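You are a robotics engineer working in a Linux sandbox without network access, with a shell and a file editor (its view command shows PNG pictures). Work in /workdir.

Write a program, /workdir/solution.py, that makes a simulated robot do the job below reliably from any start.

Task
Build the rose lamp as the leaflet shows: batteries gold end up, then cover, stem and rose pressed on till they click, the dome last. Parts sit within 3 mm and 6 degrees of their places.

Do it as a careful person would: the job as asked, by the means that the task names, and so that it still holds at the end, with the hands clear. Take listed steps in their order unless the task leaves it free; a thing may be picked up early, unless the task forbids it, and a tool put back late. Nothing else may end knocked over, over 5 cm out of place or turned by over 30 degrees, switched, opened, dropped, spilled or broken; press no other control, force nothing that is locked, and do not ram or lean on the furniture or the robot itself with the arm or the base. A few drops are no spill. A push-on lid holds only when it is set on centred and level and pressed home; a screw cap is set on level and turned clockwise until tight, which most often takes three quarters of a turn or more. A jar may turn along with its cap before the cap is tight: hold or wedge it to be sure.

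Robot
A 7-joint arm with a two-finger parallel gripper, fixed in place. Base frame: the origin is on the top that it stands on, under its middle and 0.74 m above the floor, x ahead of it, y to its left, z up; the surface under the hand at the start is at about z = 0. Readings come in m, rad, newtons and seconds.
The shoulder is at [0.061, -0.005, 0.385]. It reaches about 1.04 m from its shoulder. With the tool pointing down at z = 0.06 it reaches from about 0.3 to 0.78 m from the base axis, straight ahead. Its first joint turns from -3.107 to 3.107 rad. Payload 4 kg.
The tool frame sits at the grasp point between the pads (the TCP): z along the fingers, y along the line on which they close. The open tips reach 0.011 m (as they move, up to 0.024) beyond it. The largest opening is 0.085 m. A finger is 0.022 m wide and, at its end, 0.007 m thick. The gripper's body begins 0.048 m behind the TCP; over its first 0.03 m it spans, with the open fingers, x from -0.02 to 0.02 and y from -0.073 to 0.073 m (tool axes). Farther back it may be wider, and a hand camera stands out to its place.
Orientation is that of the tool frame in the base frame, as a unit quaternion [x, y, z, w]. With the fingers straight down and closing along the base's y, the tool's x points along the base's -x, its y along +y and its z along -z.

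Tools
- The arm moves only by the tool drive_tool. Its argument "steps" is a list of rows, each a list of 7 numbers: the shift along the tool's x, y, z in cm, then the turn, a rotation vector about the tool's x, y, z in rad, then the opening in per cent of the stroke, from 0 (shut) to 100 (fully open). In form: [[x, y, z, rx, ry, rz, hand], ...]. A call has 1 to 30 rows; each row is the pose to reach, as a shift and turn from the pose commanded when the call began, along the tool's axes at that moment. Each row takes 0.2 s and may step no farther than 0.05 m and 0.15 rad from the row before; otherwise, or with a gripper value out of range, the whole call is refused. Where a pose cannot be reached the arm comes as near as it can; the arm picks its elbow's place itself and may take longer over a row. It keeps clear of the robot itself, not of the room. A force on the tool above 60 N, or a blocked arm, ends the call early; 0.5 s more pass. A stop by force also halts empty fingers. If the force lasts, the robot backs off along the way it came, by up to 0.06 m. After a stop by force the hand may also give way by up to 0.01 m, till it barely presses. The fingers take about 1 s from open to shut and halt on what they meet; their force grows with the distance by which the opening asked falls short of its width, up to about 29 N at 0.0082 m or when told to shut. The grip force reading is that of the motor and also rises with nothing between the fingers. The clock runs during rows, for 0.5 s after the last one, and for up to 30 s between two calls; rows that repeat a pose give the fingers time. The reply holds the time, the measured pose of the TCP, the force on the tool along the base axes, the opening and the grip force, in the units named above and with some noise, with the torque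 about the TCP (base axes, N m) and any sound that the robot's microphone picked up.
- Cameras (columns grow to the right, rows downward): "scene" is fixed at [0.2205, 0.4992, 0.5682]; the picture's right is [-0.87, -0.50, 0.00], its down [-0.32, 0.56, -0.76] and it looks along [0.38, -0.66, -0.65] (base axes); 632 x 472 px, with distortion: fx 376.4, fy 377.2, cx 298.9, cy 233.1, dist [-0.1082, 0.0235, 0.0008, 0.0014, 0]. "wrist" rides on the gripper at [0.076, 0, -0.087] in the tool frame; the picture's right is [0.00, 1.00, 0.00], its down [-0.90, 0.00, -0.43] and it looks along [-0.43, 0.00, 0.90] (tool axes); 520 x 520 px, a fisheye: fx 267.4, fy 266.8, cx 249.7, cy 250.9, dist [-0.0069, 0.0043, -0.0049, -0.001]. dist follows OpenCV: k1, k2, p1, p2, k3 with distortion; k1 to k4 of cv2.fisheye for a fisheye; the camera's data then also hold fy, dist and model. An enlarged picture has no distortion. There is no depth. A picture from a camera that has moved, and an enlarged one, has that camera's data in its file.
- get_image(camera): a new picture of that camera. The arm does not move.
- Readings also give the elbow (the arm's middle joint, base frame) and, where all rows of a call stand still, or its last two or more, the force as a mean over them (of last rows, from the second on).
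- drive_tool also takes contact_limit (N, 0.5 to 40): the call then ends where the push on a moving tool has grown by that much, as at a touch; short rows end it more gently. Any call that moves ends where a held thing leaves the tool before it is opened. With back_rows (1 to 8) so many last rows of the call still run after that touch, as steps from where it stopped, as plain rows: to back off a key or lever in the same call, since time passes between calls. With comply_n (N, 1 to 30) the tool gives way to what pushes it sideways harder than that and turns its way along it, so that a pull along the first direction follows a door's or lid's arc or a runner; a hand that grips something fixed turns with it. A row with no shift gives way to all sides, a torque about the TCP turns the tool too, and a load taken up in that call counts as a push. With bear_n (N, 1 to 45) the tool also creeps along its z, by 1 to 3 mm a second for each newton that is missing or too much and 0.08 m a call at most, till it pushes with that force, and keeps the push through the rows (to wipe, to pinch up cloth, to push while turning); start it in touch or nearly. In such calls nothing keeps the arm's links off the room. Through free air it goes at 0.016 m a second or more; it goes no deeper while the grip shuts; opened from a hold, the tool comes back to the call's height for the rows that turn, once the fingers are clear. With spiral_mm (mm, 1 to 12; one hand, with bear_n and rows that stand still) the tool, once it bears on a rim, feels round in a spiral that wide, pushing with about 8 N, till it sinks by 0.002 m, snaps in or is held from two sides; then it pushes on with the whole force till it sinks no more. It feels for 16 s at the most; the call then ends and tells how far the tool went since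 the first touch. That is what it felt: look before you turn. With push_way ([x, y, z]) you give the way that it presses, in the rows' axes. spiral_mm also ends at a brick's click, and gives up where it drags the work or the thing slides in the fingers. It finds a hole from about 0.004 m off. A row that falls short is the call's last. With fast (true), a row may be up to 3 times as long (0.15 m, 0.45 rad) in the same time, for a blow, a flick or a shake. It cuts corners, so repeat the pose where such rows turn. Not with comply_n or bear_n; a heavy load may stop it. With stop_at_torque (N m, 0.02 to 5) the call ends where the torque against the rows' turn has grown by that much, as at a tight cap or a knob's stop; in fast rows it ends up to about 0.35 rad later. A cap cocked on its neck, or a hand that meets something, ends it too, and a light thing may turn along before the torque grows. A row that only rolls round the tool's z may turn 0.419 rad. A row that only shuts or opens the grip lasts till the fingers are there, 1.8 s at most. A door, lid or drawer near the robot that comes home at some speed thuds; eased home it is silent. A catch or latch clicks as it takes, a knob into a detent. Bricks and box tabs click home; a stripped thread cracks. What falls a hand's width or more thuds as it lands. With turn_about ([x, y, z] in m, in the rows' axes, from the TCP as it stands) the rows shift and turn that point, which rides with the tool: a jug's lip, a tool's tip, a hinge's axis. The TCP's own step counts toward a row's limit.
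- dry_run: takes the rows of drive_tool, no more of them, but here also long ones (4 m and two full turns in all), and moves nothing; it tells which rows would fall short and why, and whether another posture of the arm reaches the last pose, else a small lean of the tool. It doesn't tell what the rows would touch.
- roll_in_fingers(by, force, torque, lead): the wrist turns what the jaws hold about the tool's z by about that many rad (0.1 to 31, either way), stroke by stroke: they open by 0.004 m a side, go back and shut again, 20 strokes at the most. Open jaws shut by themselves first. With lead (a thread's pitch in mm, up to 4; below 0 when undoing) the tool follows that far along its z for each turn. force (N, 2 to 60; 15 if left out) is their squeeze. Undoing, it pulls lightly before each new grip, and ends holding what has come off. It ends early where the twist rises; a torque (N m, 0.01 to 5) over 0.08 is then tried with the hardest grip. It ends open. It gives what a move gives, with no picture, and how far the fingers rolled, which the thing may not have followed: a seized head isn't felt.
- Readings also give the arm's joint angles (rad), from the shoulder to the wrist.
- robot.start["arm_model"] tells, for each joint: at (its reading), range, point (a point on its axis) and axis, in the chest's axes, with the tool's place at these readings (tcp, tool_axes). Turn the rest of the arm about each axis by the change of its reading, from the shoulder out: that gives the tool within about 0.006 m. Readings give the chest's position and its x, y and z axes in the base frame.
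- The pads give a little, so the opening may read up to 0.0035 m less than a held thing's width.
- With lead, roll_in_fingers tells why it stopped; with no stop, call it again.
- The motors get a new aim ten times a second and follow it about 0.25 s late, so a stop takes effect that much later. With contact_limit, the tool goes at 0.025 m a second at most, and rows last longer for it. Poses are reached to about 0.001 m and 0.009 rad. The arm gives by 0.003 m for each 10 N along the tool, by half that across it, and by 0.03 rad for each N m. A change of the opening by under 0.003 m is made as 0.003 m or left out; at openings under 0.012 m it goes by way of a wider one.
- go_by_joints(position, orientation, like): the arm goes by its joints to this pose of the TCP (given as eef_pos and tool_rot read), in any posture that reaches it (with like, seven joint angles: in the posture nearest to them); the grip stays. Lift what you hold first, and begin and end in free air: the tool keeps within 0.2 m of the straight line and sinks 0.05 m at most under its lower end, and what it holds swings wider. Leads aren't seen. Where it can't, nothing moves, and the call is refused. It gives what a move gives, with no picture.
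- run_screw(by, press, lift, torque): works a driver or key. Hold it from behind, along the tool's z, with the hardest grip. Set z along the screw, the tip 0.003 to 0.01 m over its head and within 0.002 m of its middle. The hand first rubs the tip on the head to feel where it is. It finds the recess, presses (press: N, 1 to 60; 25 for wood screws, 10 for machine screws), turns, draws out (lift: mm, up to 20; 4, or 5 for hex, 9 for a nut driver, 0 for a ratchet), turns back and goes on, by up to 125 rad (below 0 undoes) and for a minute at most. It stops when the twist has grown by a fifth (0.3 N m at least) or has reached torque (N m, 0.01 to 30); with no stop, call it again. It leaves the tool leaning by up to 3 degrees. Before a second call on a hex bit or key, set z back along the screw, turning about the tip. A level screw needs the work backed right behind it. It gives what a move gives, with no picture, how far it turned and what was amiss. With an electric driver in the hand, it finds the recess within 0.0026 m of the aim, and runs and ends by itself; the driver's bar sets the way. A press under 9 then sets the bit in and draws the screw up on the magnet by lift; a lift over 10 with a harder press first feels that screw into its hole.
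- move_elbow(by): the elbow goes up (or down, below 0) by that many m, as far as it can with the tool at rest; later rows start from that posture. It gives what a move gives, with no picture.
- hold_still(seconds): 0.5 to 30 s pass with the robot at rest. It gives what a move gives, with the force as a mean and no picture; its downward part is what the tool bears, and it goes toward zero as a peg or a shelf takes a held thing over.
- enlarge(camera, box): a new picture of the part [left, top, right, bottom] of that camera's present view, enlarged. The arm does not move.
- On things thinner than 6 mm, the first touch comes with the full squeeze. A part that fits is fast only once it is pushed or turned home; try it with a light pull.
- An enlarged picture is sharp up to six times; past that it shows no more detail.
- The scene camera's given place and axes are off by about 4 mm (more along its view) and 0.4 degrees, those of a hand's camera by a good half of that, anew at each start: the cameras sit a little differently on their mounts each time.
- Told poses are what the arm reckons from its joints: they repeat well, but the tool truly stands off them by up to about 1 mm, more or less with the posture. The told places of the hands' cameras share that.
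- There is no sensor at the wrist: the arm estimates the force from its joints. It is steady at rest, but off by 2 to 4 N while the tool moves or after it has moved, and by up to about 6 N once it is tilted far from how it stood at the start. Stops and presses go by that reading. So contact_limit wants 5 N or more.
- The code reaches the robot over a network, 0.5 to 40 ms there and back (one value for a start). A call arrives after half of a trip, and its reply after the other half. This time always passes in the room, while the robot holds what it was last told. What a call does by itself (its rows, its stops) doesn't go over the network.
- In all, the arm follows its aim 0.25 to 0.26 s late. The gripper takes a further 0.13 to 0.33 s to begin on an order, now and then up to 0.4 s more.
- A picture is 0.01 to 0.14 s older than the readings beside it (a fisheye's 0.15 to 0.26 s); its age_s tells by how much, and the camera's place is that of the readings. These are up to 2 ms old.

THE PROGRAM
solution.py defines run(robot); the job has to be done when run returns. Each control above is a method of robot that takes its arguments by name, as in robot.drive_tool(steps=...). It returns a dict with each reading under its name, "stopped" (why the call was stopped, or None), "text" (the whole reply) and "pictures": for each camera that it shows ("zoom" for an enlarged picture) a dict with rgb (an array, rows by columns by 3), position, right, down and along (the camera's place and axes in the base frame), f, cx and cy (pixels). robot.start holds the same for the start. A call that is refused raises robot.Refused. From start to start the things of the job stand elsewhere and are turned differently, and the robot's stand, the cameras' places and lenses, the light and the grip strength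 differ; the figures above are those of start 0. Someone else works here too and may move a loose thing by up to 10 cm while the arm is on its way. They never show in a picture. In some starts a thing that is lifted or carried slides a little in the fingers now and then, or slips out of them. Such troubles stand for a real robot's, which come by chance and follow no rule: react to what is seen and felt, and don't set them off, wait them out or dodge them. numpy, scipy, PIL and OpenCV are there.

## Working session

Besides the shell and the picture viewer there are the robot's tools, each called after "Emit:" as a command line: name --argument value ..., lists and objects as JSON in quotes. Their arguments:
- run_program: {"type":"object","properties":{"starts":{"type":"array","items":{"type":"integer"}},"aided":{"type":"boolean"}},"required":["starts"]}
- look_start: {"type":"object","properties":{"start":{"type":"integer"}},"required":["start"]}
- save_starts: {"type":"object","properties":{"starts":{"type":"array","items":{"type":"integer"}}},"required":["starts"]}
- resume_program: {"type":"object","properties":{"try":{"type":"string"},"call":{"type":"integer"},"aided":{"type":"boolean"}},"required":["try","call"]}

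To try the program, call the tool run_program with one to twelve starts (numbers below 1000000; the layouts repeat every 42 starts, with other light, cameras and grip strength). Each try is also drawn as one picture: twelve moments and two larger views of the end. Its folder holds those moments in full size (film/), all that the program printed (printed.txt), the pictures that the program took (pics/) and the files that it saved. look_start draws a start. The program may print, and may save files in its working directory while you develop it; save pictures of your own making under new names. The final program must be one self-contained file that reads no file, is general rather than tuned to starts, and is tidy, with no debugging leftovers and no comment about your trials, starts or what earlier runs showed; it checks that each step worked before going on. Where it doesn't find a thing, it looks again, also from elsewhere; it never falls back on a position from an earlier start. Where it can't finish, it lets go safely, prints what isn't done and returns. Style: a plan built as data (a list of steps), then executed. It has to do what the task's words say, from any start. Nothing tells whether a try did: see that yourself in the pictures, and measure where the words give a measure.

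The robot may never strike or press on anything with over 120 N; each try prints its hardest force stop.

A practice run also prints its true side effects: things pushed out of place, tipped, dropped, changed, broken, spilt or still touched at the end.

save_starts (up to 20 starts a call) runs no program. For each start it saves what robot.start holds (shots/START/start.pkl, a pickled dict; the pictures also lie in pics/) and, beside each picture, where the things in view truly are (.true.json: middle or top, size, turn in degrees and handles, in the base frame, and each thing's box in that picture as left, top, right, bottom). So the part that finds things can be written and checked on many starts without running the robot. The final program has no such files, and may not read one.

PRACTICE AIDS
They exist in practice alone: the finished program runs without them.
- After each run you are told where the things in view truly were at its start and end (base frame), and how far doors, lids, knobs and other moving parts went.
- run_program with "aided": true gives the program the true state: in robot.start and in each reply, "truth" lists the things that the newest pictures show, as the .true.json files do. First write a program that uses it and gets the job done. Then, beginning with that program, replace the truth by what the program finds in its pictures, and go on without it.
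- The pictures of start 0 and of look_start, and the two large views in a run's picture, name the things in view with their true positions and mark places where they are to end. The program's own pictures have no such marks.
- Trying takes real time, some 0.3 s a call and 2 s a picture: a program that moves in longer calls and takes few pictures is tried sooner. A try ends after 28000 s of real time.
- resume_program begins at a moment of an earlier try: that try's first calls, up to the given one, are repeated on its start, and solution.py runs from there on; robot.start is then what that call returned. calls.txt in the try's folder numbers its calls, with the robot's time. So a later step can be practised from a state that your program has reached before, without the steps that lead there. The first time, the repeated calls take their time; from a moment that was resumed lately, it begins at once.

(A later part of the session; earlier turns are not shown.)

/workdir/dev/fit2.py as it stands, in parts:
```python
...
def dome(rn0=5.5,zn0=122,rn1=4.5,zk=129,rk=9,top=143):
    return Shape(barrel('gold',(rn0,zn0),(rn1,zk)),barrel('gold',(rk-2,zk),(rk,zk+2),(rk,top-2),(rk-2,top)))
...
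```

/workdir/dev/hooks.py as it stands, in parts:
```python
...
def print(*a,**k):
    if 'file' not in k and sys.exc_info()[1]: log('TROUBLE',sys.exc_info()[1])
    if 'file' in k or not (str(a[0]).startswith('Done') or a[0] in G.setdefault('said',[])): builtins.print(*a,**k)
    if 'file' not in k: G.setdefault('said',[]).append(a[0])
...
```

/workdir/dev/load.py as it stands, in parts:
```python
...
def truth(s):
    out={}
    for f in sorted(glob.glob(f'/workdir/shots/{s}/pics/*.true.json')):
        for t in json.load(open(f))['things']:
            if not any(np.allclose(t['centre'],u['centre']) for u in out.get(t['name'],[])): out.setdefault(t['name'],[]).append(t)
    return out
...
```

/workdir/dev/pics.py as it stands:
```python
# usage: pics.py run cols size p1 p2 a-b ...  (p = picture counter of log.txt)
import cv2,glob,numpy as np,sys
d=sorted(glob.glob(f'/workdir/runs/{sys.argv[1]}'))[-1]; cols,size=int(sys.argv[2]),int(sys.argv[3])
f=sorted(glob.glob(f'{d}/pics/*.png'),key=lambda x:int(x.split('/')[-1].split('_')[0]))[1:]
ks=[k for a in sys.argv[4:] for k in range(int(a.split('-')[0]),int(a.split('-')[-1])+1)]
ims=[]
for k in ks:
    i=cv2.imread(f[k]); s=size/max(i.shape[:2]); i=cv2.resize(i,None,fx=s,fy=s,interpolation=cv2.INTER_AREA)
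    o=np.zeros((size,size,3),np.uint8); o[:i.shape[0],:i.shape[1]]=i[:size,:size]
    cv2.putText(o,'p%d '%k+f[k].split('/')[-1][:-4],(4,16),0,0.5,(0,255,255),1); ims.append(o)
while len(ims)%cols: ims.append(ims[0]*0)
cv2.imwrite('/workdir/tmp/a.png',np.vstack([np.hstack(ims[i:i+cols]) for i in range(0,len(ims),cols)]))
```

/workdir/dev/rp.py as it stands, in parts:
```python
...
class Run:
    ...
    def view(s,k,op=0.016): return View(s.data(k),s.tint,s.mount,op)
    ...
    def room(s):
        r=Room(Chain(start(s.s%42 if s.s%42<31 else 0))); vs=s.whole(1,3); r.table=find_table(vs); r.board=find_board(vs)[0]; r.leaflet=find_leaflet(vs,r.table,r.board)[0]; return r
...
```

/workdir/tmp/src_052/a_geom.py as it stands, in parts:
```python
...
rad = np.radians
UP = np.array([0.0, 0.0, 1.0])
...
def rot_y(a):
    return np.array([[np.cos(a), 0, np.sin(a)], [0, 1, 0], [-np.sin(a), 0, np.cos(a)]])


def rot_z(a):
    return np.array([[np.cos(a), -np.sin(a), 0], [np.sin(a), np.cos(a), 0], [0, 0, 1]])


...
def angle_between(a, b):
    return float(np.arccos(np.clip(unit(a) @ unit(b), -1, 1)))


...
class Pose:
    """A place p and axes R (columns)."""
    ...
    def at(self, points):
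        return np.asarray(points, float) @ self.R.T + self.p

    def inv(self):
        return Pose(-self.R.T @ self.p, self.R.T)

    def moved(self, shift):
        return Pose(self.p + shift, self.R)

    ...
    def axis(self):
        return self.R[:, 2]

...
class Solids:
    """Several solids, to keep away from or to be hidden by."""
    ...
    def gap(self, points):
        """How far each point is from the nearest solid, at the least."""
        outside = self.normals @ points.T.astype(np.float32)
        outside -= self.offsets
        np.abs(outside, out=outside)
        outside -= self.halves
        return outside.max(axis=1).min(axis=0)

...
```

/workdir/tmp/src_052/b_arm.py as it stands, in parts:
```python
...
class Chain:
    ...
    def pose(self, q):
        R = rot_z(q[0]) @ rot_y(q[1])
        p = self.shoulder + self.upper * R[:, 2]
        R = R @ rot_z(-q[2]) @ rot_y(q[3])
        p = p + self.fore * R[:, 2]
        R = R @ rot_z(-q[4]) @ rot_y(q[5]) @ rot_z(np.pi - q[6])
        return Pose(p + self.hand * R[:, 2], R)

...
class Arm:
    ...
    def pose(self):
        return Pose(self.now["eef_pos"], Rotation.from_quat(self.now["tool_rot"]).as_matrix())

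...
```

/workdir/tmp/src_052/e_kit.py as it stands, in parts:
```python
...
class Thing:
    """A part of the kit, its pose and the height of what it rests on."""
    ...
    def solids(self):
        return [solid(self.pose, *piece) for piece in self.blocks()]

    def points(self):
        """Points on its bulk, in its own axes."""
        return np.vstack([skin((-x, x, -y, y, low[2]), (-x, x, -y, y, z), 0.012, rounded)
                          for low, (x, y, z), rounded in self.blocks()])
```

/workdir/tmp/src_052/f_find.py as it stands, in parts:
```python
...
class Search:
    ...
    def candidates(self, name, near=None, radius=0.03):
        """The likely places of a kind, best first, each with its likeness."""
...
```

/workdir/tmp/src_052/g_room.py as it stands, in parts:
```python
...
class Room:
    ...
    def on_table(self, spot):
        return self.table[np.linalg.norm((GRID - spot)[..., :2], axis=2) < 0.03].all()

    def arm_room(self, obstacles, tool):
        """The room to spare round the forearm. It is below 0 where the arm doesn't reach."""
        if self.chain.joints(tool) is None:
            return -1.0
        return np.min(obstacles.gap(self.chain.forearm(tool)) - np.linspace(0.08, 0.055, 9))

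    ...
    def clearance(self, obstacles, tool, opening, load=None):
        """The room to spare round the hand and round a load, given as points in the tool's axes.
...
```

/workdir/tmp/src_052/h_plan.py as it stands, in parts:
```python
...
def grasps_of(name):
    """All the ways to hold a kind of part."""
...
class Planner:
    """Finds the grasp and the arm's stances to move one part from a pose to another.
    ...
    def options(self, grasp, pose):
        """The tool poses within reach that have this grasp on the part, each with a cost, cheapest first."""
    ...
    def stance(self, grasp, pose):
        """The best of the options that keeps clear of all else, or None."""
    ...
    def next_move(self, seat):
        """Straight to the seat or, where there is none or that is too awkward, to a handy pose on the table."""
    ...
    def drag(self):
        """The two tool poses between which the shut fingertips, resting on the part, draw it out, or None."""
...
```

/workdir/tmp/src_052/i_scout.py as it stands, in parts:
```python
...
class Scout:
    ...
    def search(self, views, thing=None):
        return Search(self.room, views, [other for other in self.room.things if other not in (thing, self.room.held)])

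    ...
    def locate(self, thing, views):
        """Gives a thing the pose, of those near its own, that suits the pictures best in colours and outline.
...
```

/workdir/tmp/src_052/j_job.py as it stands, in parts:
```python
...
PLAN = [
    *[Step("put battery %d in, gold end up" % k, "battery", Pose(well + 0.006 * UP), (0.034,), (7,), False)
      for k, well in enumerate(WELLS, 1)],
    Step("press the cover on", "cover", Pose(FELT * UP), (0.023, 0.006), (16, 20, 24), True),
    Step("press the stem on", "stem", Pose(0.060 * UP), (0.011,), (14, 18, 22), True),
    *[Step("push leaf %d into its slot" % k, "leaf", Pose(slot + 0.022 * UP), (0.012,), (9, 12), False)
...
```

```bash
cd /workdir; cat src/i_scout.py | head -260; cat dev/topple.py; ls runs/053_start353/pics | grep png | sort -n | tail -112 | tr '\n' ' '
```

```text
# ---------------------------------------------------------------- looking round

HIGH = 0.19  # at this height the empty hand passes over every part, wherever that stands
NARROW = 0.016  # fingers that are open this far hide little
Fit = namedtuple("Fit", "score likeness pose floor")


class Scout:
    """Takes the hand through the room and keeps what is known of the room true."""

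    def __init__(self, robot):
        self.arm = Arm(robot)
        self.eye = Eye(self.arm)
        self.room = Room(self.arm.chain)
        self.calibrated = False
        self.searches = 0  # how often the whole table was searched in vain

    def travel(self, goal, path=None):
        """Takes the tool to a pose by a clear way, and checks that it got there."""
        arm, room = self.arm, self.room
        path = path or room.route(arm.pose, goal, arm.opening)
        try:
            if path is None:
                raise Blocked("no clear way leads there")
            arm.sweep(path, room.leeway(path))
            if np.linalg.norm(arm.pose.p - goal.p) > 0.002:
                arm.go(goal)
            if np.linalg.norm(arm.pose.p - goal.p) > 0.005 or angle_between(arm.pose.R[0], goal.R[0]) > 0.05:
                raise Blocked("the arm did not get there")
        except Blocked:
            room.dead_ends.append(goal.at([0, 0, -arm.chain.hand]))
            raise

    def rise(self, height):
        """Goes straight up by this much, as far as the forearm has room."""
        arm, room = self.arm, self.room
        obstacles = Solids(room.fixtures())
        least = min(0, room.arm_room(obstacles, arm.pose))
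        path = room.ascent(arm.pose, arm.pose.p[2] + height, 0.01)[1:]
        arm.follow(list(takewhile(lambda pose: room.arm_room(obstacles, pose) >= least, path)))

    def visit(self, point, distances, sights=(), thing=None, lowest=0.0):
        """Goes to where the camera sees a point. Gives the line of sight, or None where there is no such place."""
        arm = self.arm
        for tool, _ in zip(self.room.viewpoints(point, distances, arm.pose, arm.opening, sights, thing), range(8)):
            path = self.room.route(arm.pose, tool, arm.opening, lowest)
            if path:
                self.travel(tool, path)
                return unit(point - tool.at(CAMERA.p))
        return None

    def masked(self, view):
        """A picture in which what is held counts as part of the hand, unless it is of glass."""
        room = self.room
        if room.held and room.held.name != "dome":
            room.held.pose = self.arm.pose @ room.grasp.tool.inv()
            view.hand += room.held.solids()
        return view

    def overviews(self, spots):
        """Whole pictures from high over some spots."""
        views = []
        for spot in spots:
            if self.visit(spot * [1, 1, 0], (0.22, 0.27, 0.32), lowest=HIGH) is not None:
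                views.append(self.masked(self.eye.whole()))
        return views

    def close_views(self, thing, point, radius, count=2):
        """Enlarged pictures of the place round a point, from different sides."""
        views, sights = [], []
        for k in range(count):
            distances = (0.19, 0.24) if k == 2 else (0.075, 0.1, 0.13, 0.17, 0.22, 0.3)
            far = np.linalg.norm((self.arm.pose.p - point)[:2]) > 0.15
            sight = self.visit(thing.middle if thing.toppled else point, distances, sights, thing, HIGH * far)
            if sight is not None:
                sights.append(sight)
                views.append(self.masked(self.eye.zoom(point, radius)))
        return views

    def find_fixtures(self):
        """Finds the table, the board and the leaflet, keeping above the leaflet and below the shelf."""
        arm, room, chain = self.arm, self.room, self.arm.chain
        pictures = arm.robot.start["pictures"]
        room.board, score = find_board([View(pictures["scene"]), self.eye.view(pictures["wrist"])])
        bearing = chain.inward(room.board.p if score > 0.5 else arm.pose.p) + np.pi
        arm.asked = NARROW
        views = []
        for reach, turns in ((0.5, (-0.25, 0.0, 0.25)), (0.38, (0.8, 0.4, -0.4, -0.8))):
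            for turn in turns:
                spot = chain.shoulder * [1, 1, 0] + reach * level(bearing + turn) + 0.29 * UP
                station = Pose(spot, aim(chain.inward(spot) - 1.2 * np.sign(turn)))
                arm.sweep(chain.arc(arm.pose, station, arm.q) + [station], 0.04)
                views.append(self.eye.whole())
            room.table = find_table(views)
            room.board, score = find_board(views)
            leaflet, other = find_leaflet(views, room.table, room.board)
            if min(score, other) > 0.55:
                room.leaflet = leaflet
                self.place_board(views)
                return views
        self.searches += 1
        raise Trouble("the parts board and the leaflet are not to be seen")

    def place_board(self, views):
        """Corrects the board's pose by its outline, and looks for it anew where that doesn't fit."""
        room, leeway = self.room, [0.005, 0.005, 1e-5, 1e-5, 1e-5, 0.03]
        blockers = [s for thing in room.things if thing is not room.held for s in thing.solids()]
        for again in (False, True):
            pose, score = find_board(views) if again else (room.board, 1.0)
            pose, share = fit_outline(BOARD_SHAPE, pose, views, leeway, blockers=blockers)
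            if score > 0.55 and share > 0.4:
                room.board = pose if pose.R[0] @ room.board.R[0] > 0 else pose.turned(np.pi)
                return

    def search(self, views, thing=None):
        return Search(self.room, views, [other for other in self.room.things if other not in (thing, self.room.held)])

    def refit(self, thing, views, reach=0.005, mount=None, propped=False):
        """Corrects the pose of a resting thing by its outline. Gives the share of the outline that is seen.
        Its height and its tilt stay as they are, unless it may be propped on something."""
        turns = thing.name in ("base", "leaf") or abs(thing.pose.axis[2]) < 0.95
        yaw = (0.03 if thing.name == "base" else 0.15) if turns else 1e-4
        leeway = [0.004, 0.004, 0.004, 0.15, 0.15, yaw] if propped else [0.004, 0.004, 1e-5, 1e-4, 1e-4, yaw]
        pose, share = fit_outline(thing.kind.shape, thing.pose, views, leeway, Pose(thing.centre), reach,
                                  self.room.screens(thing), mount)
        if thing.name == "base":
            self.room.set_base(pose)
        thing.pose = pose
        return share

    def locate(self, thing, views):
        """Gives a thing the pose, of those near its own, that suits the pictures best in colours and outline.
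        Tells how well the colours agree."""
        search = self.search(views, thing)
        options = [search.polish(thing)] + search.candidates(thing.name, thing.middle, thing.radius + 0.03)
        options.sort(key=lambda pair: -pair[0])

        def try_out(pose, floor, propped=False):
            thing.pose, thing.floor = pose, floor
            share = self.refit(thing, views, 0.008 if thing.name == "base" else 0.005, propped=propped)
            likeness = search.likeness(thing)
            return Fit(likeness + share, likeness, thing.pose, floor)

        starts = [(other.pose, other.floor) for score, other in options[:5] if score >= 0.6 * options[0][0]]
        best = max((try_out(*start) for start in starts), key=lambda fit: fit.score)
        if thing.name != "base":
            rolls = (0.0, 0.5, -0.5) if thing.name == "leaf" and best.likeness < 0.85 else (0.0,)
            _, lifted = max((search.polish(Thing(thing.name, pose.turned(roll), floor), True)
                             for (pose, floor), roll in product(starts[:len(rolls)], rolls)), key=lambda pair: pair[0])
            if thing.name == "dome":  # the knob tells nothing of its tilt
                R = search.dome_axes(lifted.middle, range(0, 130, 2))
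                lifted.pose = Pose(lifted.middle - R[:, 2] * thing.kind.middle / 1000, R)
            free = max(try_out(best.pose, best.floor, True), try_out(lifted.pose, lifted.floor, True),
                       key=lambda fit: fit.score)
            ups = [fit.pose.R[2] if thing.name == "leaf" else fit.pose.axis for fit in (free, best)]
            tilt, lift = (0.25, 0.006) if thing.name == "rose" else (0.12, 0.003)  # uneven petals feign some of both
            differs = angle_between(*ups) > tilt or abs((free.pose.p - best.pose.p)[2]) > lift
            if differs and free.score > best.score + 0.1:
                best = free
        thing.pose, thing.floor = best.pose, best.floor
        return best.likeness

    def turn_base(self, views):
        """Finds how the base is turned: by its empty wells and slots, which are darker than what lies
        beside them, and by what stands in the others."""
        room, search = self.room, Search(self.room, views, [])
        fitted = room.fitted()
        shown = [thing for thing in fitted if thing.name == "leaf" or (thing.name == "battery" and not room.covered)]
        holes = [np.outer([1, 0.96, 1.04, 0.87, 1.13], slot) + FELT * UP for slot in SLOTS]
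        if not room.covered:
            holes += [np.array([rot_z(rad(turn)) @ well for turn in (0, -8, 8, -60, 60)]) + DECK * UP for well in WELLS]
        holes = [hole for hole in holes
                 if all(np.linalg.norm((hole[0] - thing.seat.p)[:2]) > 0.005 for thing in fitted)]
        poses = [Pose(room.base.pose.p, rot_z(yaw)) for yaw in rad(np.arange(0, 360, 2))]
        scores = np.array([sum(search.likeness(Thing(thing.name, pose @ thing.seat)) for thing in shown)
                           for pose in poses])
        for view, hole in product(views, holes):
            points = np.array([pose.at(hole) for pose in poses])
            hidden = Solids(view.hand + room.screens(room.base)).hide(view.pose.p, points.reshape(-1, 3))
            light = np.log(sample(hues(view.rgb)[2], view.pixels(points)))
            darker = np.clip(light[:, 3:].min(axis=1) - light[:, :3].min(axis=1), 0, 0.7)
            scores = scores + darker * ~hidden.reshape(len(poses), -1).any(axis=1) / len(views)
        room.set_base(poses[np.argmax(sum(np.roll(scores, k) for k in (-2, -1, 0, 1, 2)))])

    def turn_stem(self, stem, views):
        """Puts a lying stem the right way round: its light is paler and warmer in colour than its steel plug."""
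        def ivory(view, end):
            steps = np.linspace(-1, 1, 9)[:, None]
            across = unit(np.cross(stem.pose.axis, end - view.pose.p))
            pixels = view.pixels((end + 0.003 * steps * stem.pose.axis)[:, None] + 0.002 * steps * across)
            red, blue, light = (sample(image, pixels) for image in hues(view.rgb))
            return np.median(np.log(light)) + 3 * np.median(red - blue)

        ends, screens = stem.pose.at([0.005 * UP, 0.039 * UP]), self.room.screens(stem)
        views = [view for view in views if not Solids(view.hand + screens).hide(view.pose.p, ends).any()] or views
        if sum(ivory(view, ends[0]) - ivory(view, ends[1]) for view in views) > 0:
            stem.pose = stem.pose @ Pose(stem.length * UP, rot_y(np.pi))

    def dome_poses(self, dome, views):
        """How a dome over its seat may stand, by where its knob is seen. Off centre, it rides up and leans outward."""
        search = Search(self.room, views, [])
        guesses = [dome] + [other for _, other in search.candidates("dome", dome.middle, 0.05)]
        likeness, found = max((search.polish(guess, True) for guess in guesses), key=lambda pair: pair[0])
        foot = dome.pose.p + (found.middle - dome.middle) * [0.3, 0.3, 1]
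        return [Pose(foot, swing(UP, unit(found.middle - foot)))] if likeness > 0.35 else []

    def measure(self, thing):
        """Looks closely at a thing and corrects its pose. One that isn't there is forgotten.
        The first pictures of the base, from all sides, also show how the camera sits on its mount."""
        mount = self.eye.mount if thing.name == "base" and not self.calibrated else None
        before, fresh = thing.pose, not thing.views
        count = 4 if thing.name == "base" else 2 + min(thing.misses, 2)
        for tries_left in (2, 1, 0):
            aimed = thing.centre
            thing.views = views = self.close_views(thing, aimed, thing.radius + 0.015, count)
            likeness = self.locate(thing, views) if views else 0.0
            if likeness < 0.25:
                break
            if np.linalg.norm(thing.centre - aimed) > 0.012:
                continue
            if mount is not None:
                mount[:] = 0
                self.calibrated = self.refit(thing, views, 0.016, mount) > 0.5
                if tries_left and not self.calibrated:
                    continue
            if thing.name == "base":
                self.room.set_base(Pose(thing.pose.p, before.R))
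                if fresh or mount is not None or np.linalg.norm(thing.pose.p - before.p) > 0.003:
                    self.turn_base(views)
            if self.refit(thing, views, mount=mount) < 0.12 or likeness < 0.35:
                break
            if thing.name == "stem" and thing.lies:
                self.turn_stem(thing, views)
            return True
        self.room.things.remove(thing)
        return False

    def is_there(self, thing, view):
        """Whether a close picture shows a thing where it is thought to be, as far as it can tell."""
        search = self.search([view], thing)
        score, found = search.polish(thing)
        near = np.linalg.norm(found.middle - thing.middle) < 0.005
        return search.agreement(thing, view) is None or (score > 0.25 and near)

    def find_missing(self, views):
        """Adds the parts that the pictures show and the room lacks, and looks closely at the doubtful ones."""
        room, search, doubtful = self.room, self.search(views), []
        for name in KIT:
            for score, thing in search.candidates(name) if room.missing(name) else []:
                apart = all(Solids(other.solids()).gap(thing.middle[None])[0] > 0.004
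                            for other in room.things if other.seat is None and other is not room.held)
                if score > 0.28 and apart and room.missing(name):
                    room.things.append(thing)
                    search.accept(thing)
                    if score < 0.45 or name == "base" or thing.toppled or len(views) == 1:
                        doubtful.append(thing)
        for thing in doubtful:
            self.measure(thing)

# ---- test: only the dome step; the dome is first let fall, tilted, somewhere near the lamp
Room.covered=True
PLAN[:]=PLAN[-1:]
_deliver=Builder.deliver
def deliver(s,step):
    if s.room.held.name=='dome' and not G.get('did'):
        G['did']=True; rng=np.random.default_rng(int(1e7*abs(s.room.board.p[0]))%100000); arm,room=s.arm,s.room
        for _ in range(200):
            spots=room.free_spots(room.held); spot=spots[rng.integers(len(spots))]+[*rng.normal(0,0.04,2),0]
            tilt=rng.uniform(1.0,1.45); R=spin(tilt*level(rng.uniform(0,6.28)))
            pose=Pose(spot+(0.052*np.sin(tilt)+rng.uniform(0.01,0.04))*UP-R[:,2]*[1,1,0]*0.04,R)
            st=Planner(room,room.held).stance(room.grasp,pose); path=st and room.route(arm.pose,st.tool,arm.opening)
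            if path: break
        s.scout.travel(st.tool,path); arm.grip(0.05); s.scout.rise(0.05); arm.grip(0.0); log('DROPPED',1000*pose.p,pose.axis*100); raise Trouble('dropped')
    return _deliver(s,step)
Builder.deliver=deliver
719_zoom.png 725_zoom.png 729_zoom.png 738_wrist.png 741_wrist.png 745_wrist.png 750_wrist.png 757_wrist.png 760_wrist.png 761_scene.png 766_zoom.png 773_zoom.png 776_zoom.png 781_zoom.png 784_zoom.png 787_zoom.png 791_zoom.png 804_wrist.png 807_wrist.png 810_wrist.png 815_wrist.png 818_wrist.png 821_wrist.png 828_zoom.png 837_zoom.png 841_zoom.png 854_zoom.png 864_wrist.png 867_wrist.png 870_wrist.png 873_zoom.png 886_zoom.png 892_wrist.png 896_wrist.png 899_wrist.png 902_zoom.png 913_zoom.png 921_wrist.png 924_wrist.png 927_wrist.png 930_zoom.png 943_zoom.png 947_wrist.png 950_wrist.png 954_wrist.png 957_zoom.png 968_zoom.png 976_wrist.png 979_wrist.png 982_wrist.png 985_zoom.png 998_zoom.png 1002_wrist.png 1005_wrist.png 1008_wrist.png 1011_zoom.png 1023_zoom.png 1031_wrist.png 1034_wrist.png 1037_wrist.png 1040_zoom.png 1053_zoom.png 1059_wrist.png 1062_wrist.png 1066_wrist.png 1069_zoom.png 1079_zoom.png 1083_wrist.png 1086_wrist.png 1089_wrist.png 1092_zoom.png 1103_zoom.png 1107_wrist.png 1110_wrist.png 1113_wrist.png 1116_zoom.png 1129_zoom.png 1139_wrist.png 1143_wrist.png 1146_wrist.png 1149_zoom.png 1162_zoom.png 1168_wrist.png 1171_wrist.png 1174_wrist.png 1177_zoom.png 1186_zoom.png 1194_wrist.png 1197_wrist.png 1200_wrist.png 1203_zoom.png 1217_zoom.png 1222_wrist.png 1225_wrist.png 1228_wrist.png 1231_zoom.png 1242_zoom.png 1252_wrist.png 1255_wrist.png 1258_wrist.png 1263_zoom.png 1276_zoom.png 1282_wrist.png 1285_wrist.png 1289_wrist.png 1292_zoom.png 1303_zoom.png 1307_wrist.png 1310_wrist.png 1313_wrist.png 1316_zoom.png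 1327_zoom.png 
```

```bash
cd /workdir/dev; python3 - <<'E'
import glob
f=sorted(glob.glob('/workdir/runs/053_start353/pics/*.png'),key=lambda x:int(x.split('/')[-1].split('_')[0]))[1:]
print([(k,x.split('/')[-1]) for k,x in enumerate(f) if 700<int(x.split('/')[-1].split('_')[0])<890])
E
python3 pics.py 053_start353 6 260 143-172; cat load.py
```

```text
[(135, '703_zoom.png'), (136, '705_zoom.png'), (137, '708_wrist.png'), (138, '711_wrist.png'), (139, '716_wrist.png'), (140, '719_zoom.png'), (141, '725_zoom.png'), (142, '729_zoom.png'), (143, '738_wrist.png'), (144, '741_wrist.png'), (145, '745_wrist.png'), (146, '750_wrist.png'), (147, '757_wrist.png'), (148, '760_wrist.png'), (149, '761_scene.png'), (150, '766_zoom.png'), (151, '773_zoom.png'), (152, '776_zoom.png'), (153, '781_zoom.png'), (154, '784_zoom.png'), (155, '787_zoom.png'), (156, '791_zoom.png'), (157, '804_wrist.png'), (158, '807_wrist.png'), (159, '810_wrist.png'), (160, '815_wrist.png'), (161, '818_wrist.png'), (162, '821_wrist.png'), (163, '828_zoom.png'), (164, '837_zoom.png'), (165, '841_zoom.png'), (166, '854_zoom.png'), (167, '864_wrist.png'), (168, '867_wrist.png'), (169, '870_wrist.png'), (170, '873_zoom.png'), (171, '886_zoom.png')]
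import json,glob,cv2,numpy as np,pickle,sys,os
def src(*names):
    g={}
    code=''.join(open(f).read() for f in sorted(glob.glob('/workdir/src/*.py')) if not names or os.path.basename(f)[0] in names)
    open('/workdir/tmp/all.py','w').write(code)
    exec(compile(code,'/workdir/tmp/all.py','exec'),g); return g
def data(run,name):
    d=sorted(glob.glob(f'/workdir/runs/{run}*'))[-1]
    f=glob.glob(f'{d}/pics/{name}*.png')[0]
    j=json.load(open(f[:-4]+'.json')); j['rgb']=cv2.imread(f)[:,:,::-1].copy(); return j
def tile(ims,cols,size,out='/workdir/tmp/a.png'):
    r=[]
    for i in ims:
        s=size/max(i.shape[:2]); i=cv2.resize(i,None,fx=s,fy=s,interpolation=cv2.INTER_AREA if s<1 else cv2.INTER_LINEAR)
        o=np.zeros((size,size,3),np.uint8); o[:i.shape[0],:i.shape[1]]=i[:size,:size,::-1]; r.append(o)
    while len(r)%cols: r.append(r[0]*0)
    cv2.imwrite(out,np.vstack([np.hstack(r[i:i+cols]) for i in range(0,len(r),cols)]))
np.set_printoptions(precision=4,suppress=True,linewidth=170)
def overlay(shape,pose,v,blockers=(),col=(0,255,255),im=None):
    im=v.rgb.copy() if im is None else im
    local,n,i,o=shape.outline(v,pose,[*blockers,*v.blockers])
    for p in v.pixels(pose.at(local)): cv2.circle(im,(int(round(p[0]*16)),int(round(p[1]*16))),14,col,-1,cv2.LINE_AA,4)
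    return im
def truth(s):
    out={}
    for f in sorted(glob.glob(f'/workdir/shots/{s}/pics/*.true.json')):
        for t in json.load(open(f))['things']:
            if not any(np.allclose(t['centre'],u['centre']) for u in out.get(t['name'],[])): out.setdefault(t['name'],[]).append(t)
    return out
def start(s): return pickle.load(open(f'/workdir/shots/{s}/start.pkl','rb'))
```

View /workdir/tmp/a.png

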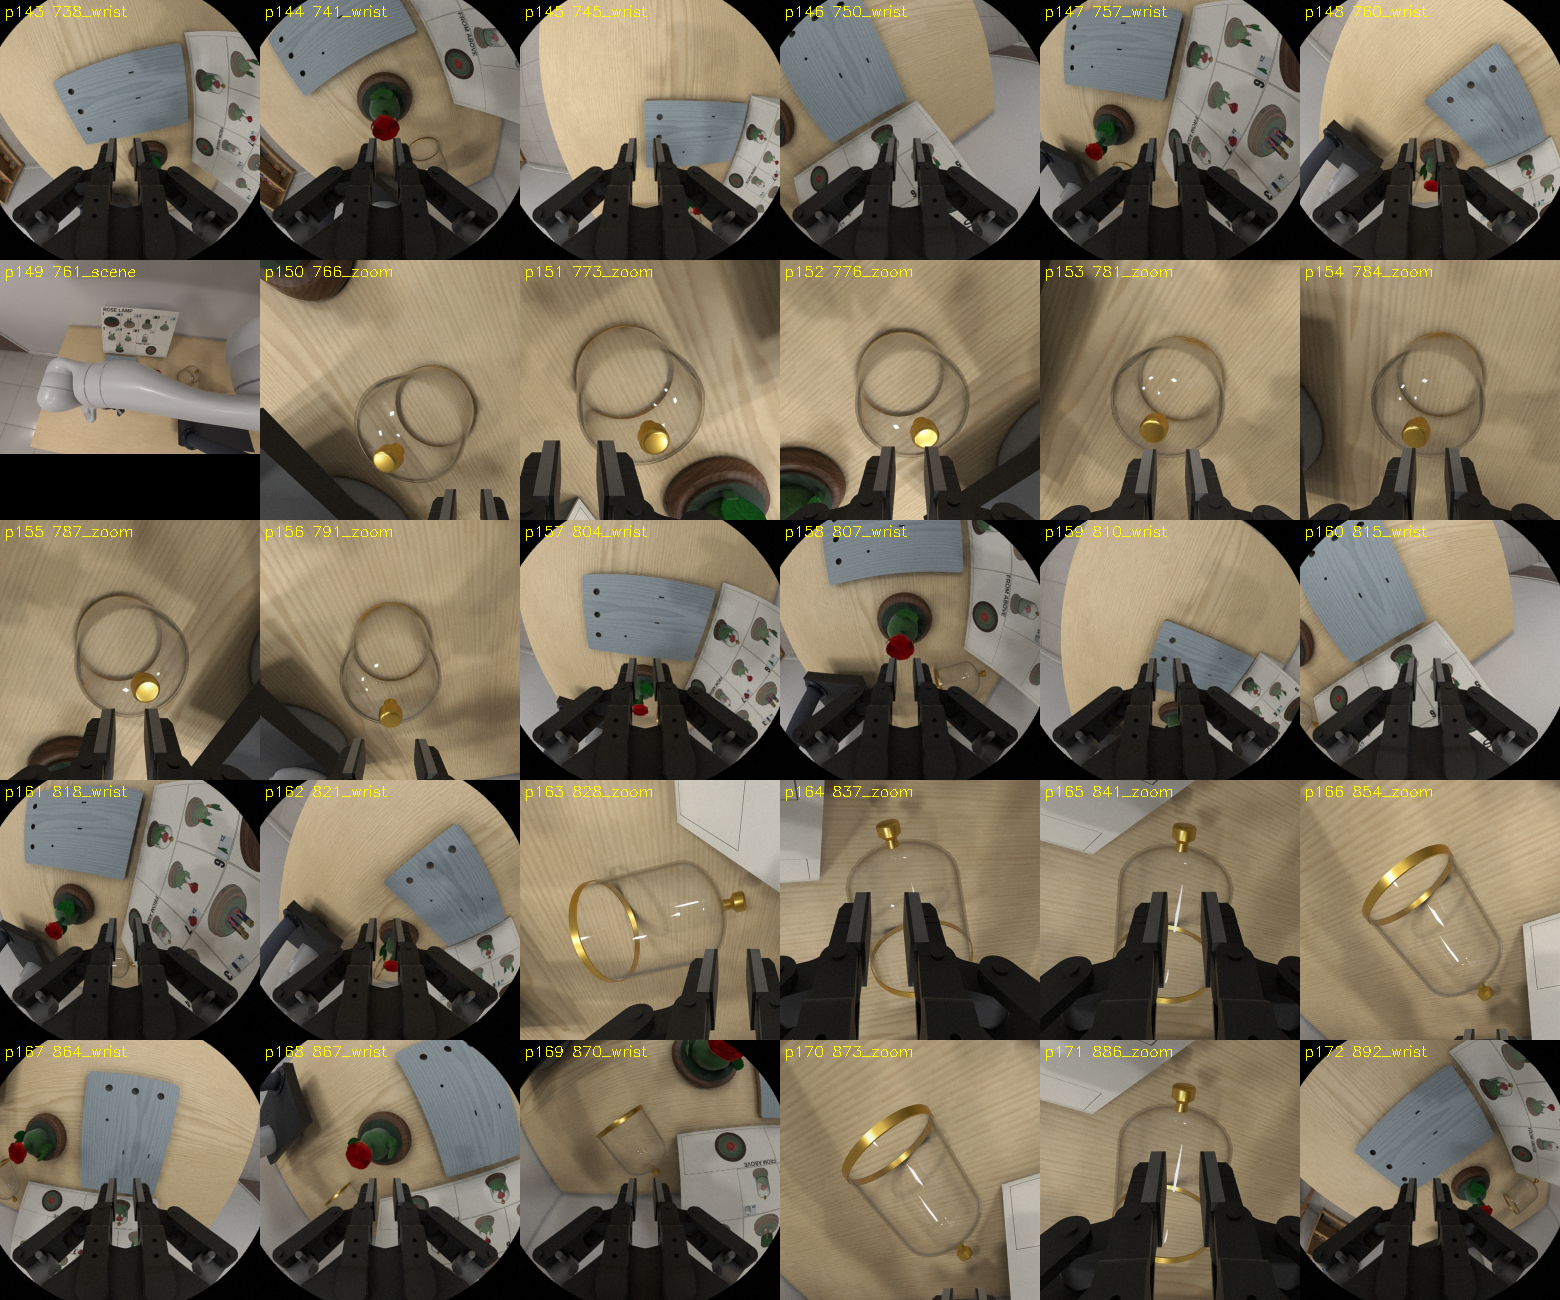

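```bash
cd /workdir/dev; cat > t353.py <<'E'
from rp import *
R=Run('053_start353'); room=R.room()
print('board',room.board.p,np.degrees(room.board.yaw),'leaflet',room.leaflet.p,np.degrees(room.leaflet.yaw))
base=Thing('base',Pose([0.237,0.337,0],rot_z(rad(71)))); room.things.append(base)
for s in PLAN[:-1]:
    t=Thing(s.part,base.pose@s.seat); t.seat=s.seat; room.things.append(t)
class S(Scout):
    def __init__(s): s.room=room
sc=S()
views=[R.view(k) for k in (163,164,165,166)]
c=sc.search(views).candidates('dome'); dome=c[0][1]; room.things.append(dome)
print(sc.locate(dome,views),dome.centre,dome.pose.axis,dome.middle,'in leaflet axes',room.leaflet.inv().at(dome.middle))
if __name__=='__main__':
  for slack in (0,0.003):
    P=Planner(room,dome,slack=slack)
    for gr in grasps_of('dome'):
        o=P.options(gr,dome.pose)
        print('pitch %.0f'%np.degrees(angle_between(gr.tool.axis,-UP)*np.sign(gr.tool.axis[0]+1e-9)),len(o),P.stance(gr,dome.pose) is not None,[('%.2f'%room.arm_room(P.obstacles,t),'%.3f'%room.clearance(P.obstacles,t,0.027)) for _,t in o[:4]])
E
python3 t353.py
```

```text
board [0.22  0.545 0.   ] 90.0 leaflet [0.385 0.465 0.   ] -90.00000000000001
0.8666170951096049 [0.3893 0.1725 0.052 ] [ 0.9559  0.2937 -0.    ] [0.449  0.1908 0.052 ] in leaflet axes [0.2742 0.064  0.052 ]
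pitch -90 7 False [('-0.04', '-1.000'), ('-0.03', '-1.000'), ('-0.05', '-1.000'), ('-0.02', '-1.000')]
pitch -80 7 False [('-0.02', '-1.000'), ('-0.02', '-1.000'), ('-0.02', '-1.000'), ('-0.01', '-1.000')]
pitch -70 7 False [('-0.05', '-1.000'), ('-0.04', '-1.000'), ('-0.06', '-1.000'), ('-0.03', '-1.000')]
pitch -60 7 False [('-0.10', '-1.000'), ('-0.11', '-1.000'), ('-0.09', '-1.000'), ('-0.11', '-1.000')]
pitch -50 7 False [('-0.14', '-1.000'), ('-0.15', '-1.000'), ('-0.14', '-1.000'), ('-0.16', '-1.000')]
pitch -40 6 False [('-0.18', '-1.000'), ('-0.19', '-1.000'), ('-0.18', '-1.000'), ('-0.19', '-1.000')]
pitch -30 0 False []
pitch -20 0 False []
pitch -10 0 False []
pitch 0 0 False []
pitch 10 0 False []
pitch 20 0 False []
pitch 30 0 False []
pitch 40 1 False [('-0.17', '-1.000')]
pitch 50 2 False [('-0.13', '-1.000'), ('-0.12', '-1.000')]
pitch 60 3 False [('-0.08', '-1.000'), ('-0.08', '-1.000'), ('-0.12', '-1.000')]
pitch 70 4 False [('-0.03', '-1.000'), ('-0.04', '-1.000'), ('-0.03', '-1.000'), ('-0.07', '-1.000')]
pitch 80 5 False [('-0.01', '-1.000'), ('-0.02', '-1.000'), ('-0.01', '-1.000'), ('-0.02', '-1.000')]
pitch 90 5 False [('-0.03', '-1.000'), ('-0.02', '-1.000'), ('-0.04', '-1.000'), ('-0.01', '-1.000')]
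pitch -90 7 False [('-0.04', '-1.000'), ('-0.03', '-1.000'), ('-0.05', '-1.000'), ('-0.02', '-1.000')]
pitch -80 7 False [('-0.02', '-1.000'), ('-0.02', '-1.000'), ('-0.02', '-1.000'), ('-0.01', '-1.000')]
pitch -70 7 False [('-0.05', '-1.000'), ('-0.04', '-1.000'), ('-0.06', '-1.000'), ('-0.03', '-1.000')]
pitch -60 7 False [('-0.10', '-1.000'), ('-0.11', '-1.000'), ('-0.09', '-1.000'), ('-0.11', '-1.000')]
pitch -50 7 False [('-0.14', '-1.000'), ('-0.15', '-1.000'), ('-0.14', '-1.000'), ('-0.16', '-1.000')]
pitch -40 6 False [('-0.18', '-1.000'), ('-0.19', '-1.000'), ('-0.18', '-1.000'), ('-0.19', '-1.000')]
pitch -30 0 False []
pitch -20 0 False []
pitch -10 0 False []
pitch 0 0 False []
pitch 10 0 False []
pitch 20 0 False []
pitch 30 0 False []
pitch 40 1 False [('-0.17', '-1.000')]
pitch 50 2 False [('-0.13', '-1.000'), ('-0.12', '-1.000')]
pitch 60 3 False [('-0.08', '-1.000'), ('-0.08', '-1.000'), ('-0.12', '-1.000')]
pitch 70 4 False [('-0.03', '-1.000'), ('-0.04', '-1.000'), ('-0.03', '-1.000'), ('-0.07', '-1.000')]
pitch 80 5 False [('-0.01', '-1.000'), ('-0.02', '-1.000'), ('-0.01', '-1.000'), ('-0.02', '-1.000')]
pitch 90 5 False [('-0.03', '-1.000'), ('-0.02', '-1.000'), ('-0.04', '-1.000'), ('-0.01', '-1.000')]
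```

```bash
cd /workdir/dev; nproc; ls ../runs | tail -45 | tr '\n' ' '; cat > mc_dome.py <<'E'
from rp import *
from multiprocessing import Pool
import sys
def setup(name):
    R=Run(name); room=R.room(); T=truth(R.s%42) if os.path.exists(f'/workdir/shots/{R.s%42}') else None
    return room,T
def job(name):
    room,T=setup(name)
    if not T or 'lamp base' not in T or 'lamp dome' not in T: return []
    b=np.array(T['lamp base'][0]['centre'])*[1,1,0]; d=np.array(T['lamp dome'][0]['centre'])*[1,1,0]
    base=Thing('base',Pose(b)); base.views=[1]; room.things.append(base)
    for s in PLAN[:-1]:
        t=Thing(s.part,base.pose@s.seat); t.seat=s.seat; room.things.append(t)
    rng=np.random.default_rng(int(name[-3:])); out=[]; obst=Solids(room.solids()[1:])
    while len(out)<14:
        c=d+(b-d)*rng.uniform(0,1)+[*rng.normal(0,0.1,2),0]; yaw=rng.uniform(0,6.283)
        Rm=rot_z(yaw)@rot_y(np.pi/2); dome=Thing('dome',Pose(c+0.052*UP-Rm[:,2]*0.0715,Rm))
        if obst.gap(dome.pose.at(dome.points())).min()<0 or not room.on_table(c): continue
        room.things.append(dome); n=0; room.drags=[]
        while n<4:
            ok=any(Planner(room,dome,slack=s).next_move(None) for s in (0,0.003))
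            if ok or not DRAG: break
            way=Planner(room,dome).drag()
            if not way: break
            sh=way[1].p-way[0].p; room.drags.append(sh); dome.pose=dome.pose.moved(sh); n+=1
        out.append((name,ok,n,np.round(c[:2],3),round(np.degrees(yaw)),np.round(room.leaflet.inv().at(dome.middle)[:2],3),round(float(np.linalg.norm((dome.middle-room.chain.shoulder)[:2])),2)))
        room.things.remove(dome)
    return out
DRAG=len(sys.argv)>1
if __name__=='__main__':
    names=[os.path.basename(x) for x in sorted(glob.glob('/workdir/runs/053_*')+glob.glob('/workdir/runs/049_*'))]
    with Pool(os.cpu_count()) as p: res=sum(p.map(job,names,1),[])
    print(len(res),'feasible',sum(r[1] for r in res),'with drags',sum(r[1] and r[2]>0 for r in res))
    for r in res:
        if not r[1] or r[2]>1: print(r)
E
time OMP_NUM_THREADS=1 timeout 560 python3 mc_dome.py
```

```text
2
048_start156 048_start171 048_start172 048_start173 048_start178 048_start195 048_start198 048_start304 048_start324 048_start329 049_start330 049_start331 049_start332 049_start333 049_start334 049_start335 049_start336 049_start337 049_start338 049_start339 049_start340 049_start341 050_start334 050_start337 051_start337 052_start148 052_start168 052_start173 052_start188 052_start194 052_start300 052_start337 052_start40 053_start342 053_start343 053_start344 053_start345 053_start346 053_start347 053_start348 053_start349 053_start350 053_start351 053_start352 053_start353 252 feasible 209 with drags 0
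('049_start337', False, 0, array([ 0.38 , -0.141]), 282, array([0.356, 0.036]), 0.39)
('049_start337', False, 0, array([ 0.413, -0.075]), 312, array([0.256, 0.022]), 0.41)
('049_start339', False, 0, array([0.251, 0.06 ]), 202, array([ 0.365, -0.331]), 0.14)
('049_start340', False, 0, array([ 0.178, -0.249]), 92, array([ 0.279, -0.248]), 0.22)
('053_start342', False, 0, array([ 0.298, -0.018]), 154, array([ 0.381, -0.274]), 0.18)
('053_start342', False, 0, array([0.328, 0.008]), 185, array([ 0.369, -0.252]), 0.21)
('053_start343', False, 0, array([0.242, 0.06 ]), 225, array([ 0.459, -0.283]), 0.14)
('053_start343', False, 0, array([0.261, 0.146]), 212, array([ 0.362, -0.272]), 0.19)
('053_start344', False, 0, array([ 0.321, -0.117]), 192, array([ 0.4 , -0.11]), 0.24)
('053_start344', False, 0, array([0.32 , 0.055]), 185, array([ 0.274, -0.238]), 0.2)
('053_start344', False, 0, array([ 0.384, -0.018]), 204, array([ 0.291, -0.124]), 0.27)
('053_start344', False, 0, array([ 0.264, -0.13 ]), 132, array([ 0.393, -0.169]), 0.18)
('053_start345', False, 0, array([ 0.489, -0.166]), 5, array([0.261, 0.064]), 0.52)
('053_start345', False, 0, array([ 0.224, -0.103]), 189, array([ 0.502, -0.244]), 0.15)
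('053_start345', False, 0, array([ 0.333, -0.308]), 325, array([0.508, 0.076]), 0.47)
('053_start345', False, 0, array([ 0.263, -0.13 ]), 157, array([ 0.467, -0.218]), 0.18)
('053_start346', False, 0, array([ 0.247, -0.335]), 296, array([0.29 , 0.061]), 0.45)
('053_start346', False, 0, array([ 0.352, -0.175]), 126, array([ 0.25 , -0.206]), 0.28)
('053_start347', False, 0, array([ 0.231, -0.071]), 150, array([ 0.342, -0.236]), 0.12)
('053_start347', False, 0, array([ 0.286, -0.065]), 306, array([ 0.292, -0.079]), 0.29)
('053_start347', False, 0, array([ 0.223, -0.029]), 197, array([ 0.356, -0.239]), 0.11)
('053_start347', False, 0, array([ 0.252, -0.045]), 99, array([ 0.255, -0.23 ]), 0.18)
('053_start347', False, 0, array([ 0.215, -0.142]), 106, array([ 0.357, -0.191]), 0.16)
('053_start347', False, 0, array([ 0.305, -0.05 ]), 193, array([ 0.311, -0.171]), 0.2)
('053_start347', False, 0, array([ 0.264, -0.174]), 137, array([ 0.377, -0.141]), 0.21)
('053_start347', False, 0, array([ 0.391, -0.024]), 195, array([ 0.233, -0.127]), 0.27)
('053_start347', False, 0, array([ 0.35 , -0.003]), 153, array([ 0.212, -0.199]), 0.24)
('053_start348', False, 0, array([0.239, 0.03 ]), 129, array([ 0.351, -0.349]), 0.16)
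('053_start349', False, 0, array([ 0.239, -0.141]), 186, array([ 0.403, -0.259]), 0.19)
('053_start350', False, 0, array([ 0.305, -0.051]), 211, array([ 0.376, -0.201]), 0.21)
('053_start351', False, 0, array([ 0.421, -0.005]), 274, array([ 0.312, -0.041]), 0.37)
('053_start351', False, 0, array([ 0.367, -0.042]), 211, array([ 0.396, -0.116]), 0.26)
('053_start351', False, 0, array([ 0.484, -0.127]), 20, array([0.256, 0.07 ]), 0.49)
('053_start351', False, 0, array([0.307, 0.113]), 46, array([ 0.206, -0.253]), 0.33)
('053_start352', False, 0, array([0.265, 0.093]), 237, array([ 0.366, -0.209]), 0.18)
('053_start352', False, 0, array([0.208, 0.198]), 245, array([ 0.328, -0.313]), 0.19)
('053_start352', False, 0, array([ 0.354, -0.092]), 146, array([ 0.387, -0.088]), 0.25)
('053_start352', False, 0, array([0.293, 0.098]), 213, array([ 0.343, -0.217]), 0.19)
('053_start353', False, 0, array([0.448, 0.126]), 192, array([0.352, 0.002]), 0.35)
('053_start353', False, 0, array([0.341, 0.061]), 332, array([0.433, 0.011]), 0.34)
('053_start353', False, 0, array([0.241, 0.031]), 338, array([ 0.457, -0.086]), 0.24)
('053_start353', False, 0, array([0.286, 0.083]), 185, array([ 0.388, -0.161]), 0.18)
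('053_start353', False, 0, array([0.258, 0.145]), 265, array([ 0.382, -0.132]), 0.21)
real	1m32.337s
user	2m52.998s
sys	0m1.503s
```

```bash
cd /workdir; sed -n '727,740p;789,803p' runs/053_start353/calls.txt | tr '\n' ';'; echo; grep -l "dome over it all: the part slipped" runs/*/printed.txt | tr '\n' ' '; echo; ls runs | wc -l; grep -l "set the dome" runs/*/printed.txt | wc -l; grep -h "left the tool" runs/*/log.txt | cut -c1-200 | tail -40
```

```text
727 1180.3 s enlarge;728 1185.6 s drive_tool;729 1186.3 s drive_tool;730 1186.3 s enlarge;731 1192.7 s drive_tool;732 1193.4 s drive_tool;733 1193.4 s enlarge;734 1201.0 s drive_tool;735 1202.5 s drive_tool;736 1203.2 s drive_tool;737 1203.2 s enlarge;738 1204.5 s drive_tool;739 1205.4 s drive_tool;740 1206.3 s drive_tool;789 1276.6 s go_by_joints;790 1277.7 s drive_tool;791 1278.7 s go_by_joints;792 1279.8 s drive_tool;793 1280.8 s go_by_joints;794 1282.2 s drive_tool;795 1283.1 s go_by_joints;796 1284.5 s drive_tool;797 1285.2 s drive_tool;798 1285.2 s enlarge;799 1289.3 s hold_still;800 1290.5 s drive_tool;801 1291.7 s go_by_joints;802 1293.4 s drive_tool;803 1294.3 s go_by_joints;
runs/016_start16/printed.txt runs/033_start130/printed.txt runs/036_start171/printed.txt runs/040_start40/printed.txt runs/043_start40/printed.txt runs/044_start5/printed.txt runs/049_start331/printed.txt runs/049_start337/printed.txt runs/053_start353/printed.txt 
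348
125
[84 p20 136/117s]       drive_tool {} p [480.7 441.3 103.4] F [-0.5, 0.9, 0.2] op 0.0  the held thing left the tool 
[84 p20 136/117s] TROUBLE the arm was stopped: stopped in row 9: the held thing left the tool; the commanded pose is now the measured one
[619 p146 899/934s]       drive_tool {} p [321.9  32.7 191.5] F [0.6, 1.2, -2.8] op 0.0  the held thing left the tool 
[506 p123 736/769s]       drive_tool {} p [ 704.8 -294.3  118.9] F [-0.3, 0.6, -0.5] op 0.0  the held thing left the tool 
[451 p99 700/631s]       drive_tool {} p [743.4 221.8 130.5] F [1.8, 1.5, -1.2] op 0.0  the held thing left the tool thud
[443 p90 642/595s]       drive_tool {} p [704.6 223.4 118.7] F [-1.2, 0.8, -1.1] op 0.0  the held thing left the tool 
[565 p115 813/714s]       drive_tool {} p [669.5 176.  120.2] F [0.1, 0.8, -1.7] op 0.0  the held thing left the tool 
[893 p188 1466/1768s]       drive_tool {} p [248.5 520.   26.5] F [-0.4, 1.0, -1.6] op 0.0  the held thing left the tool 
[1157 p239 1943/2097s]       drive_tool {} p [308.  464.5  26.3] F [1.4, -0.2, -0.3] op 0.0  the held thing left the tool 
[1159 p239 1946/2098s]       drive_tool {} p [308.  464.5  46.6] F [0.3, -0.2, -3.1] op 0.0  the held thing left the tool 
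[663 p150 1034/1049s]       drive_tool {} p [607.7 247.9 124.3] F [0.7, 1.3, 2.4] op 0.0  the held thing left the tool 
[139 p33 251/320s]       drive_tool {} p [371.4 416.3  97.8] F [-1.7, -0.1, 3.1] op 0.0  the held thing left the tool 
[257 p60 437/457s]       drive_tool {} p [608.1 247.8 124.1] F [-1.2, 1.5, 3.0] op 0.0  the held thing left the tool 
[275 p56 477/462s]       drive_tool {} p [551.3 221.6  62.2] F [1.8, -1.2, -0.1] op 0.0  the held thing left the tool 
[339 p66 570/512s]       drive_tool {} p [544.9 220.3  26.7] F [0.3, -0.5, 0.9] op 0.0  the held thing left the tool 
[341 p66 572/513s]       drive_tool {} p [544.7 220.6  42.3] F [1.4, -0.4, -1.5] op 0.0  the held thing left the tool 
[641 p100 1001/734s]       drive_tool {} p [286.3 305.9 198.3] F [-0.4, -1.1, -0.8] op 28.1  the held thing left the tool thud
[420 p99 658/763s]       drive_tool {} p [ 646.1 -295.3  124.3] F [-0.6, 1.4, -0.9] op 0.0  the held thing left the tool 
[426 p90 717/601s]       drive_tool {} p [573.3  70.   84.5] F [0.0, -0.9, -1.1] op 0.0  the held thing left the tool 
[495 p104 822/670s]       drive_tool {} p [580.2  95.5  42.6] F [0.1, 0.2, 2.2] op 0.0  the held thing left the tool 
[611 p136 1010/723s]       drive_tool {} p [344.4 547.  124. ] F [-0.2, 0.8, -1.6] op 0.0  the held thing left the tool 
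[609 p143 1011/784s]       drive_tool {'bear_n': 7, 'spiral_mm': 4} p [382.8 101.8 114.5] F [0.6, -0.4, 1.8] op 0.0  the held thing left the tool 
[628 p144 1026/1117s]       drive_tool {} p [ 181.8 -288.3  191.8] F [0.8, -0.1, 0.4] op 0.0  the held thing left the tool 
[452 p103 733/729s]       drive_tool {} p [462.  389.9  83. ] F [1.0, 0.8, -1.3] op 0.0  the held thing left the tool 
[473 p106 743/730s]       drive_tool {} p [669.4 177.1 124.8] F [1.5, 1.0, -2.8] op 0.0  the held thing left the tool 
[400 p89 741/963s]       drive_tool {} p [429.6 469.5  62.5] F [0.0, 0.3, -0.1] op 20.8  the held thing left the tool 
[780 p172 1354/1635s]       drive_tool {} p [286.  339.8 205.4] F [-1.1, 0.4, -0.1] op 0.0  the held thing left the tool 
[115 p26 176/180s]       drive_tool {'bear_n': 7, 'spiral_mm': 4} p [ 337.9 -115.3  112.3] F [-0.2, -0.4, -1.7] op 0.0  the held thing left the tool 
[687 p154 1112/1332s]       drive_tool {} p [ 704.9 -294.8  121.5] F [-1.4, 0.0, 1.6] op 0.0  the held thing left the tool 
[330 p61 564/639s]       drive_tool {} p [433.1 357.5 233.6] F [1.6, 0.1, -1.4] op 0.0  the held thing left the tool 
[379 p72 633/694s]       drive_tool {} p [442.  345.4 222.1] F [0.8, 1.1, 0.6] op 0.0  the held thing left the tool 
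[152 p32 245/202s]       drive_tool {} p [ 336.5 -370.7  280.2] F [0.4, -2.9, -2.1] op 0.0  the held thing left the tool 
[402 p88 662/724s]       drive_tool {} p [294.8 328.7 121.2] F [-2.8, 0.1, -1.8] op 0.0  the held thing left the tool 
[1086 p189 1720/1638s]       drive_tool {} p [223.5 299.3 190.4] F [-3.8, 0.4, -1.2] op 0.0  the held thing left the tool thud, thud
[533 p114 848/876s]       drive_tool {} p [706.1 288.6 124.8] F [-2.4, 0.2, -1.6] op 0.0  the held thing left the tool 
[358 p82 588/682s]       drive_tool {} p [521.3 406.7  65.6] F [-0.8, -0.9, -0.4] op 0.0  the held thing left the tool 
[366 p77 590/606s]       drive_tool {'bear_n': 14, 'spiral_mm': 4} p [388.9 -23.4 103.2] F [2.7, 0.9, -0.9] op 0.0  the held thing left the tool thud
[372 p80 614/680s]       drive_tool {} p [324.5 521.   60.4] F [-0.7, 0.3, 1.5] op 0.0  the held thing left the tool 
[422 p90 691/727s]       drive_tool {} p [307.8 464.1  78.6] F [0.1, 1.4, 0.9] op 0.0  the held thing left the tool 
```

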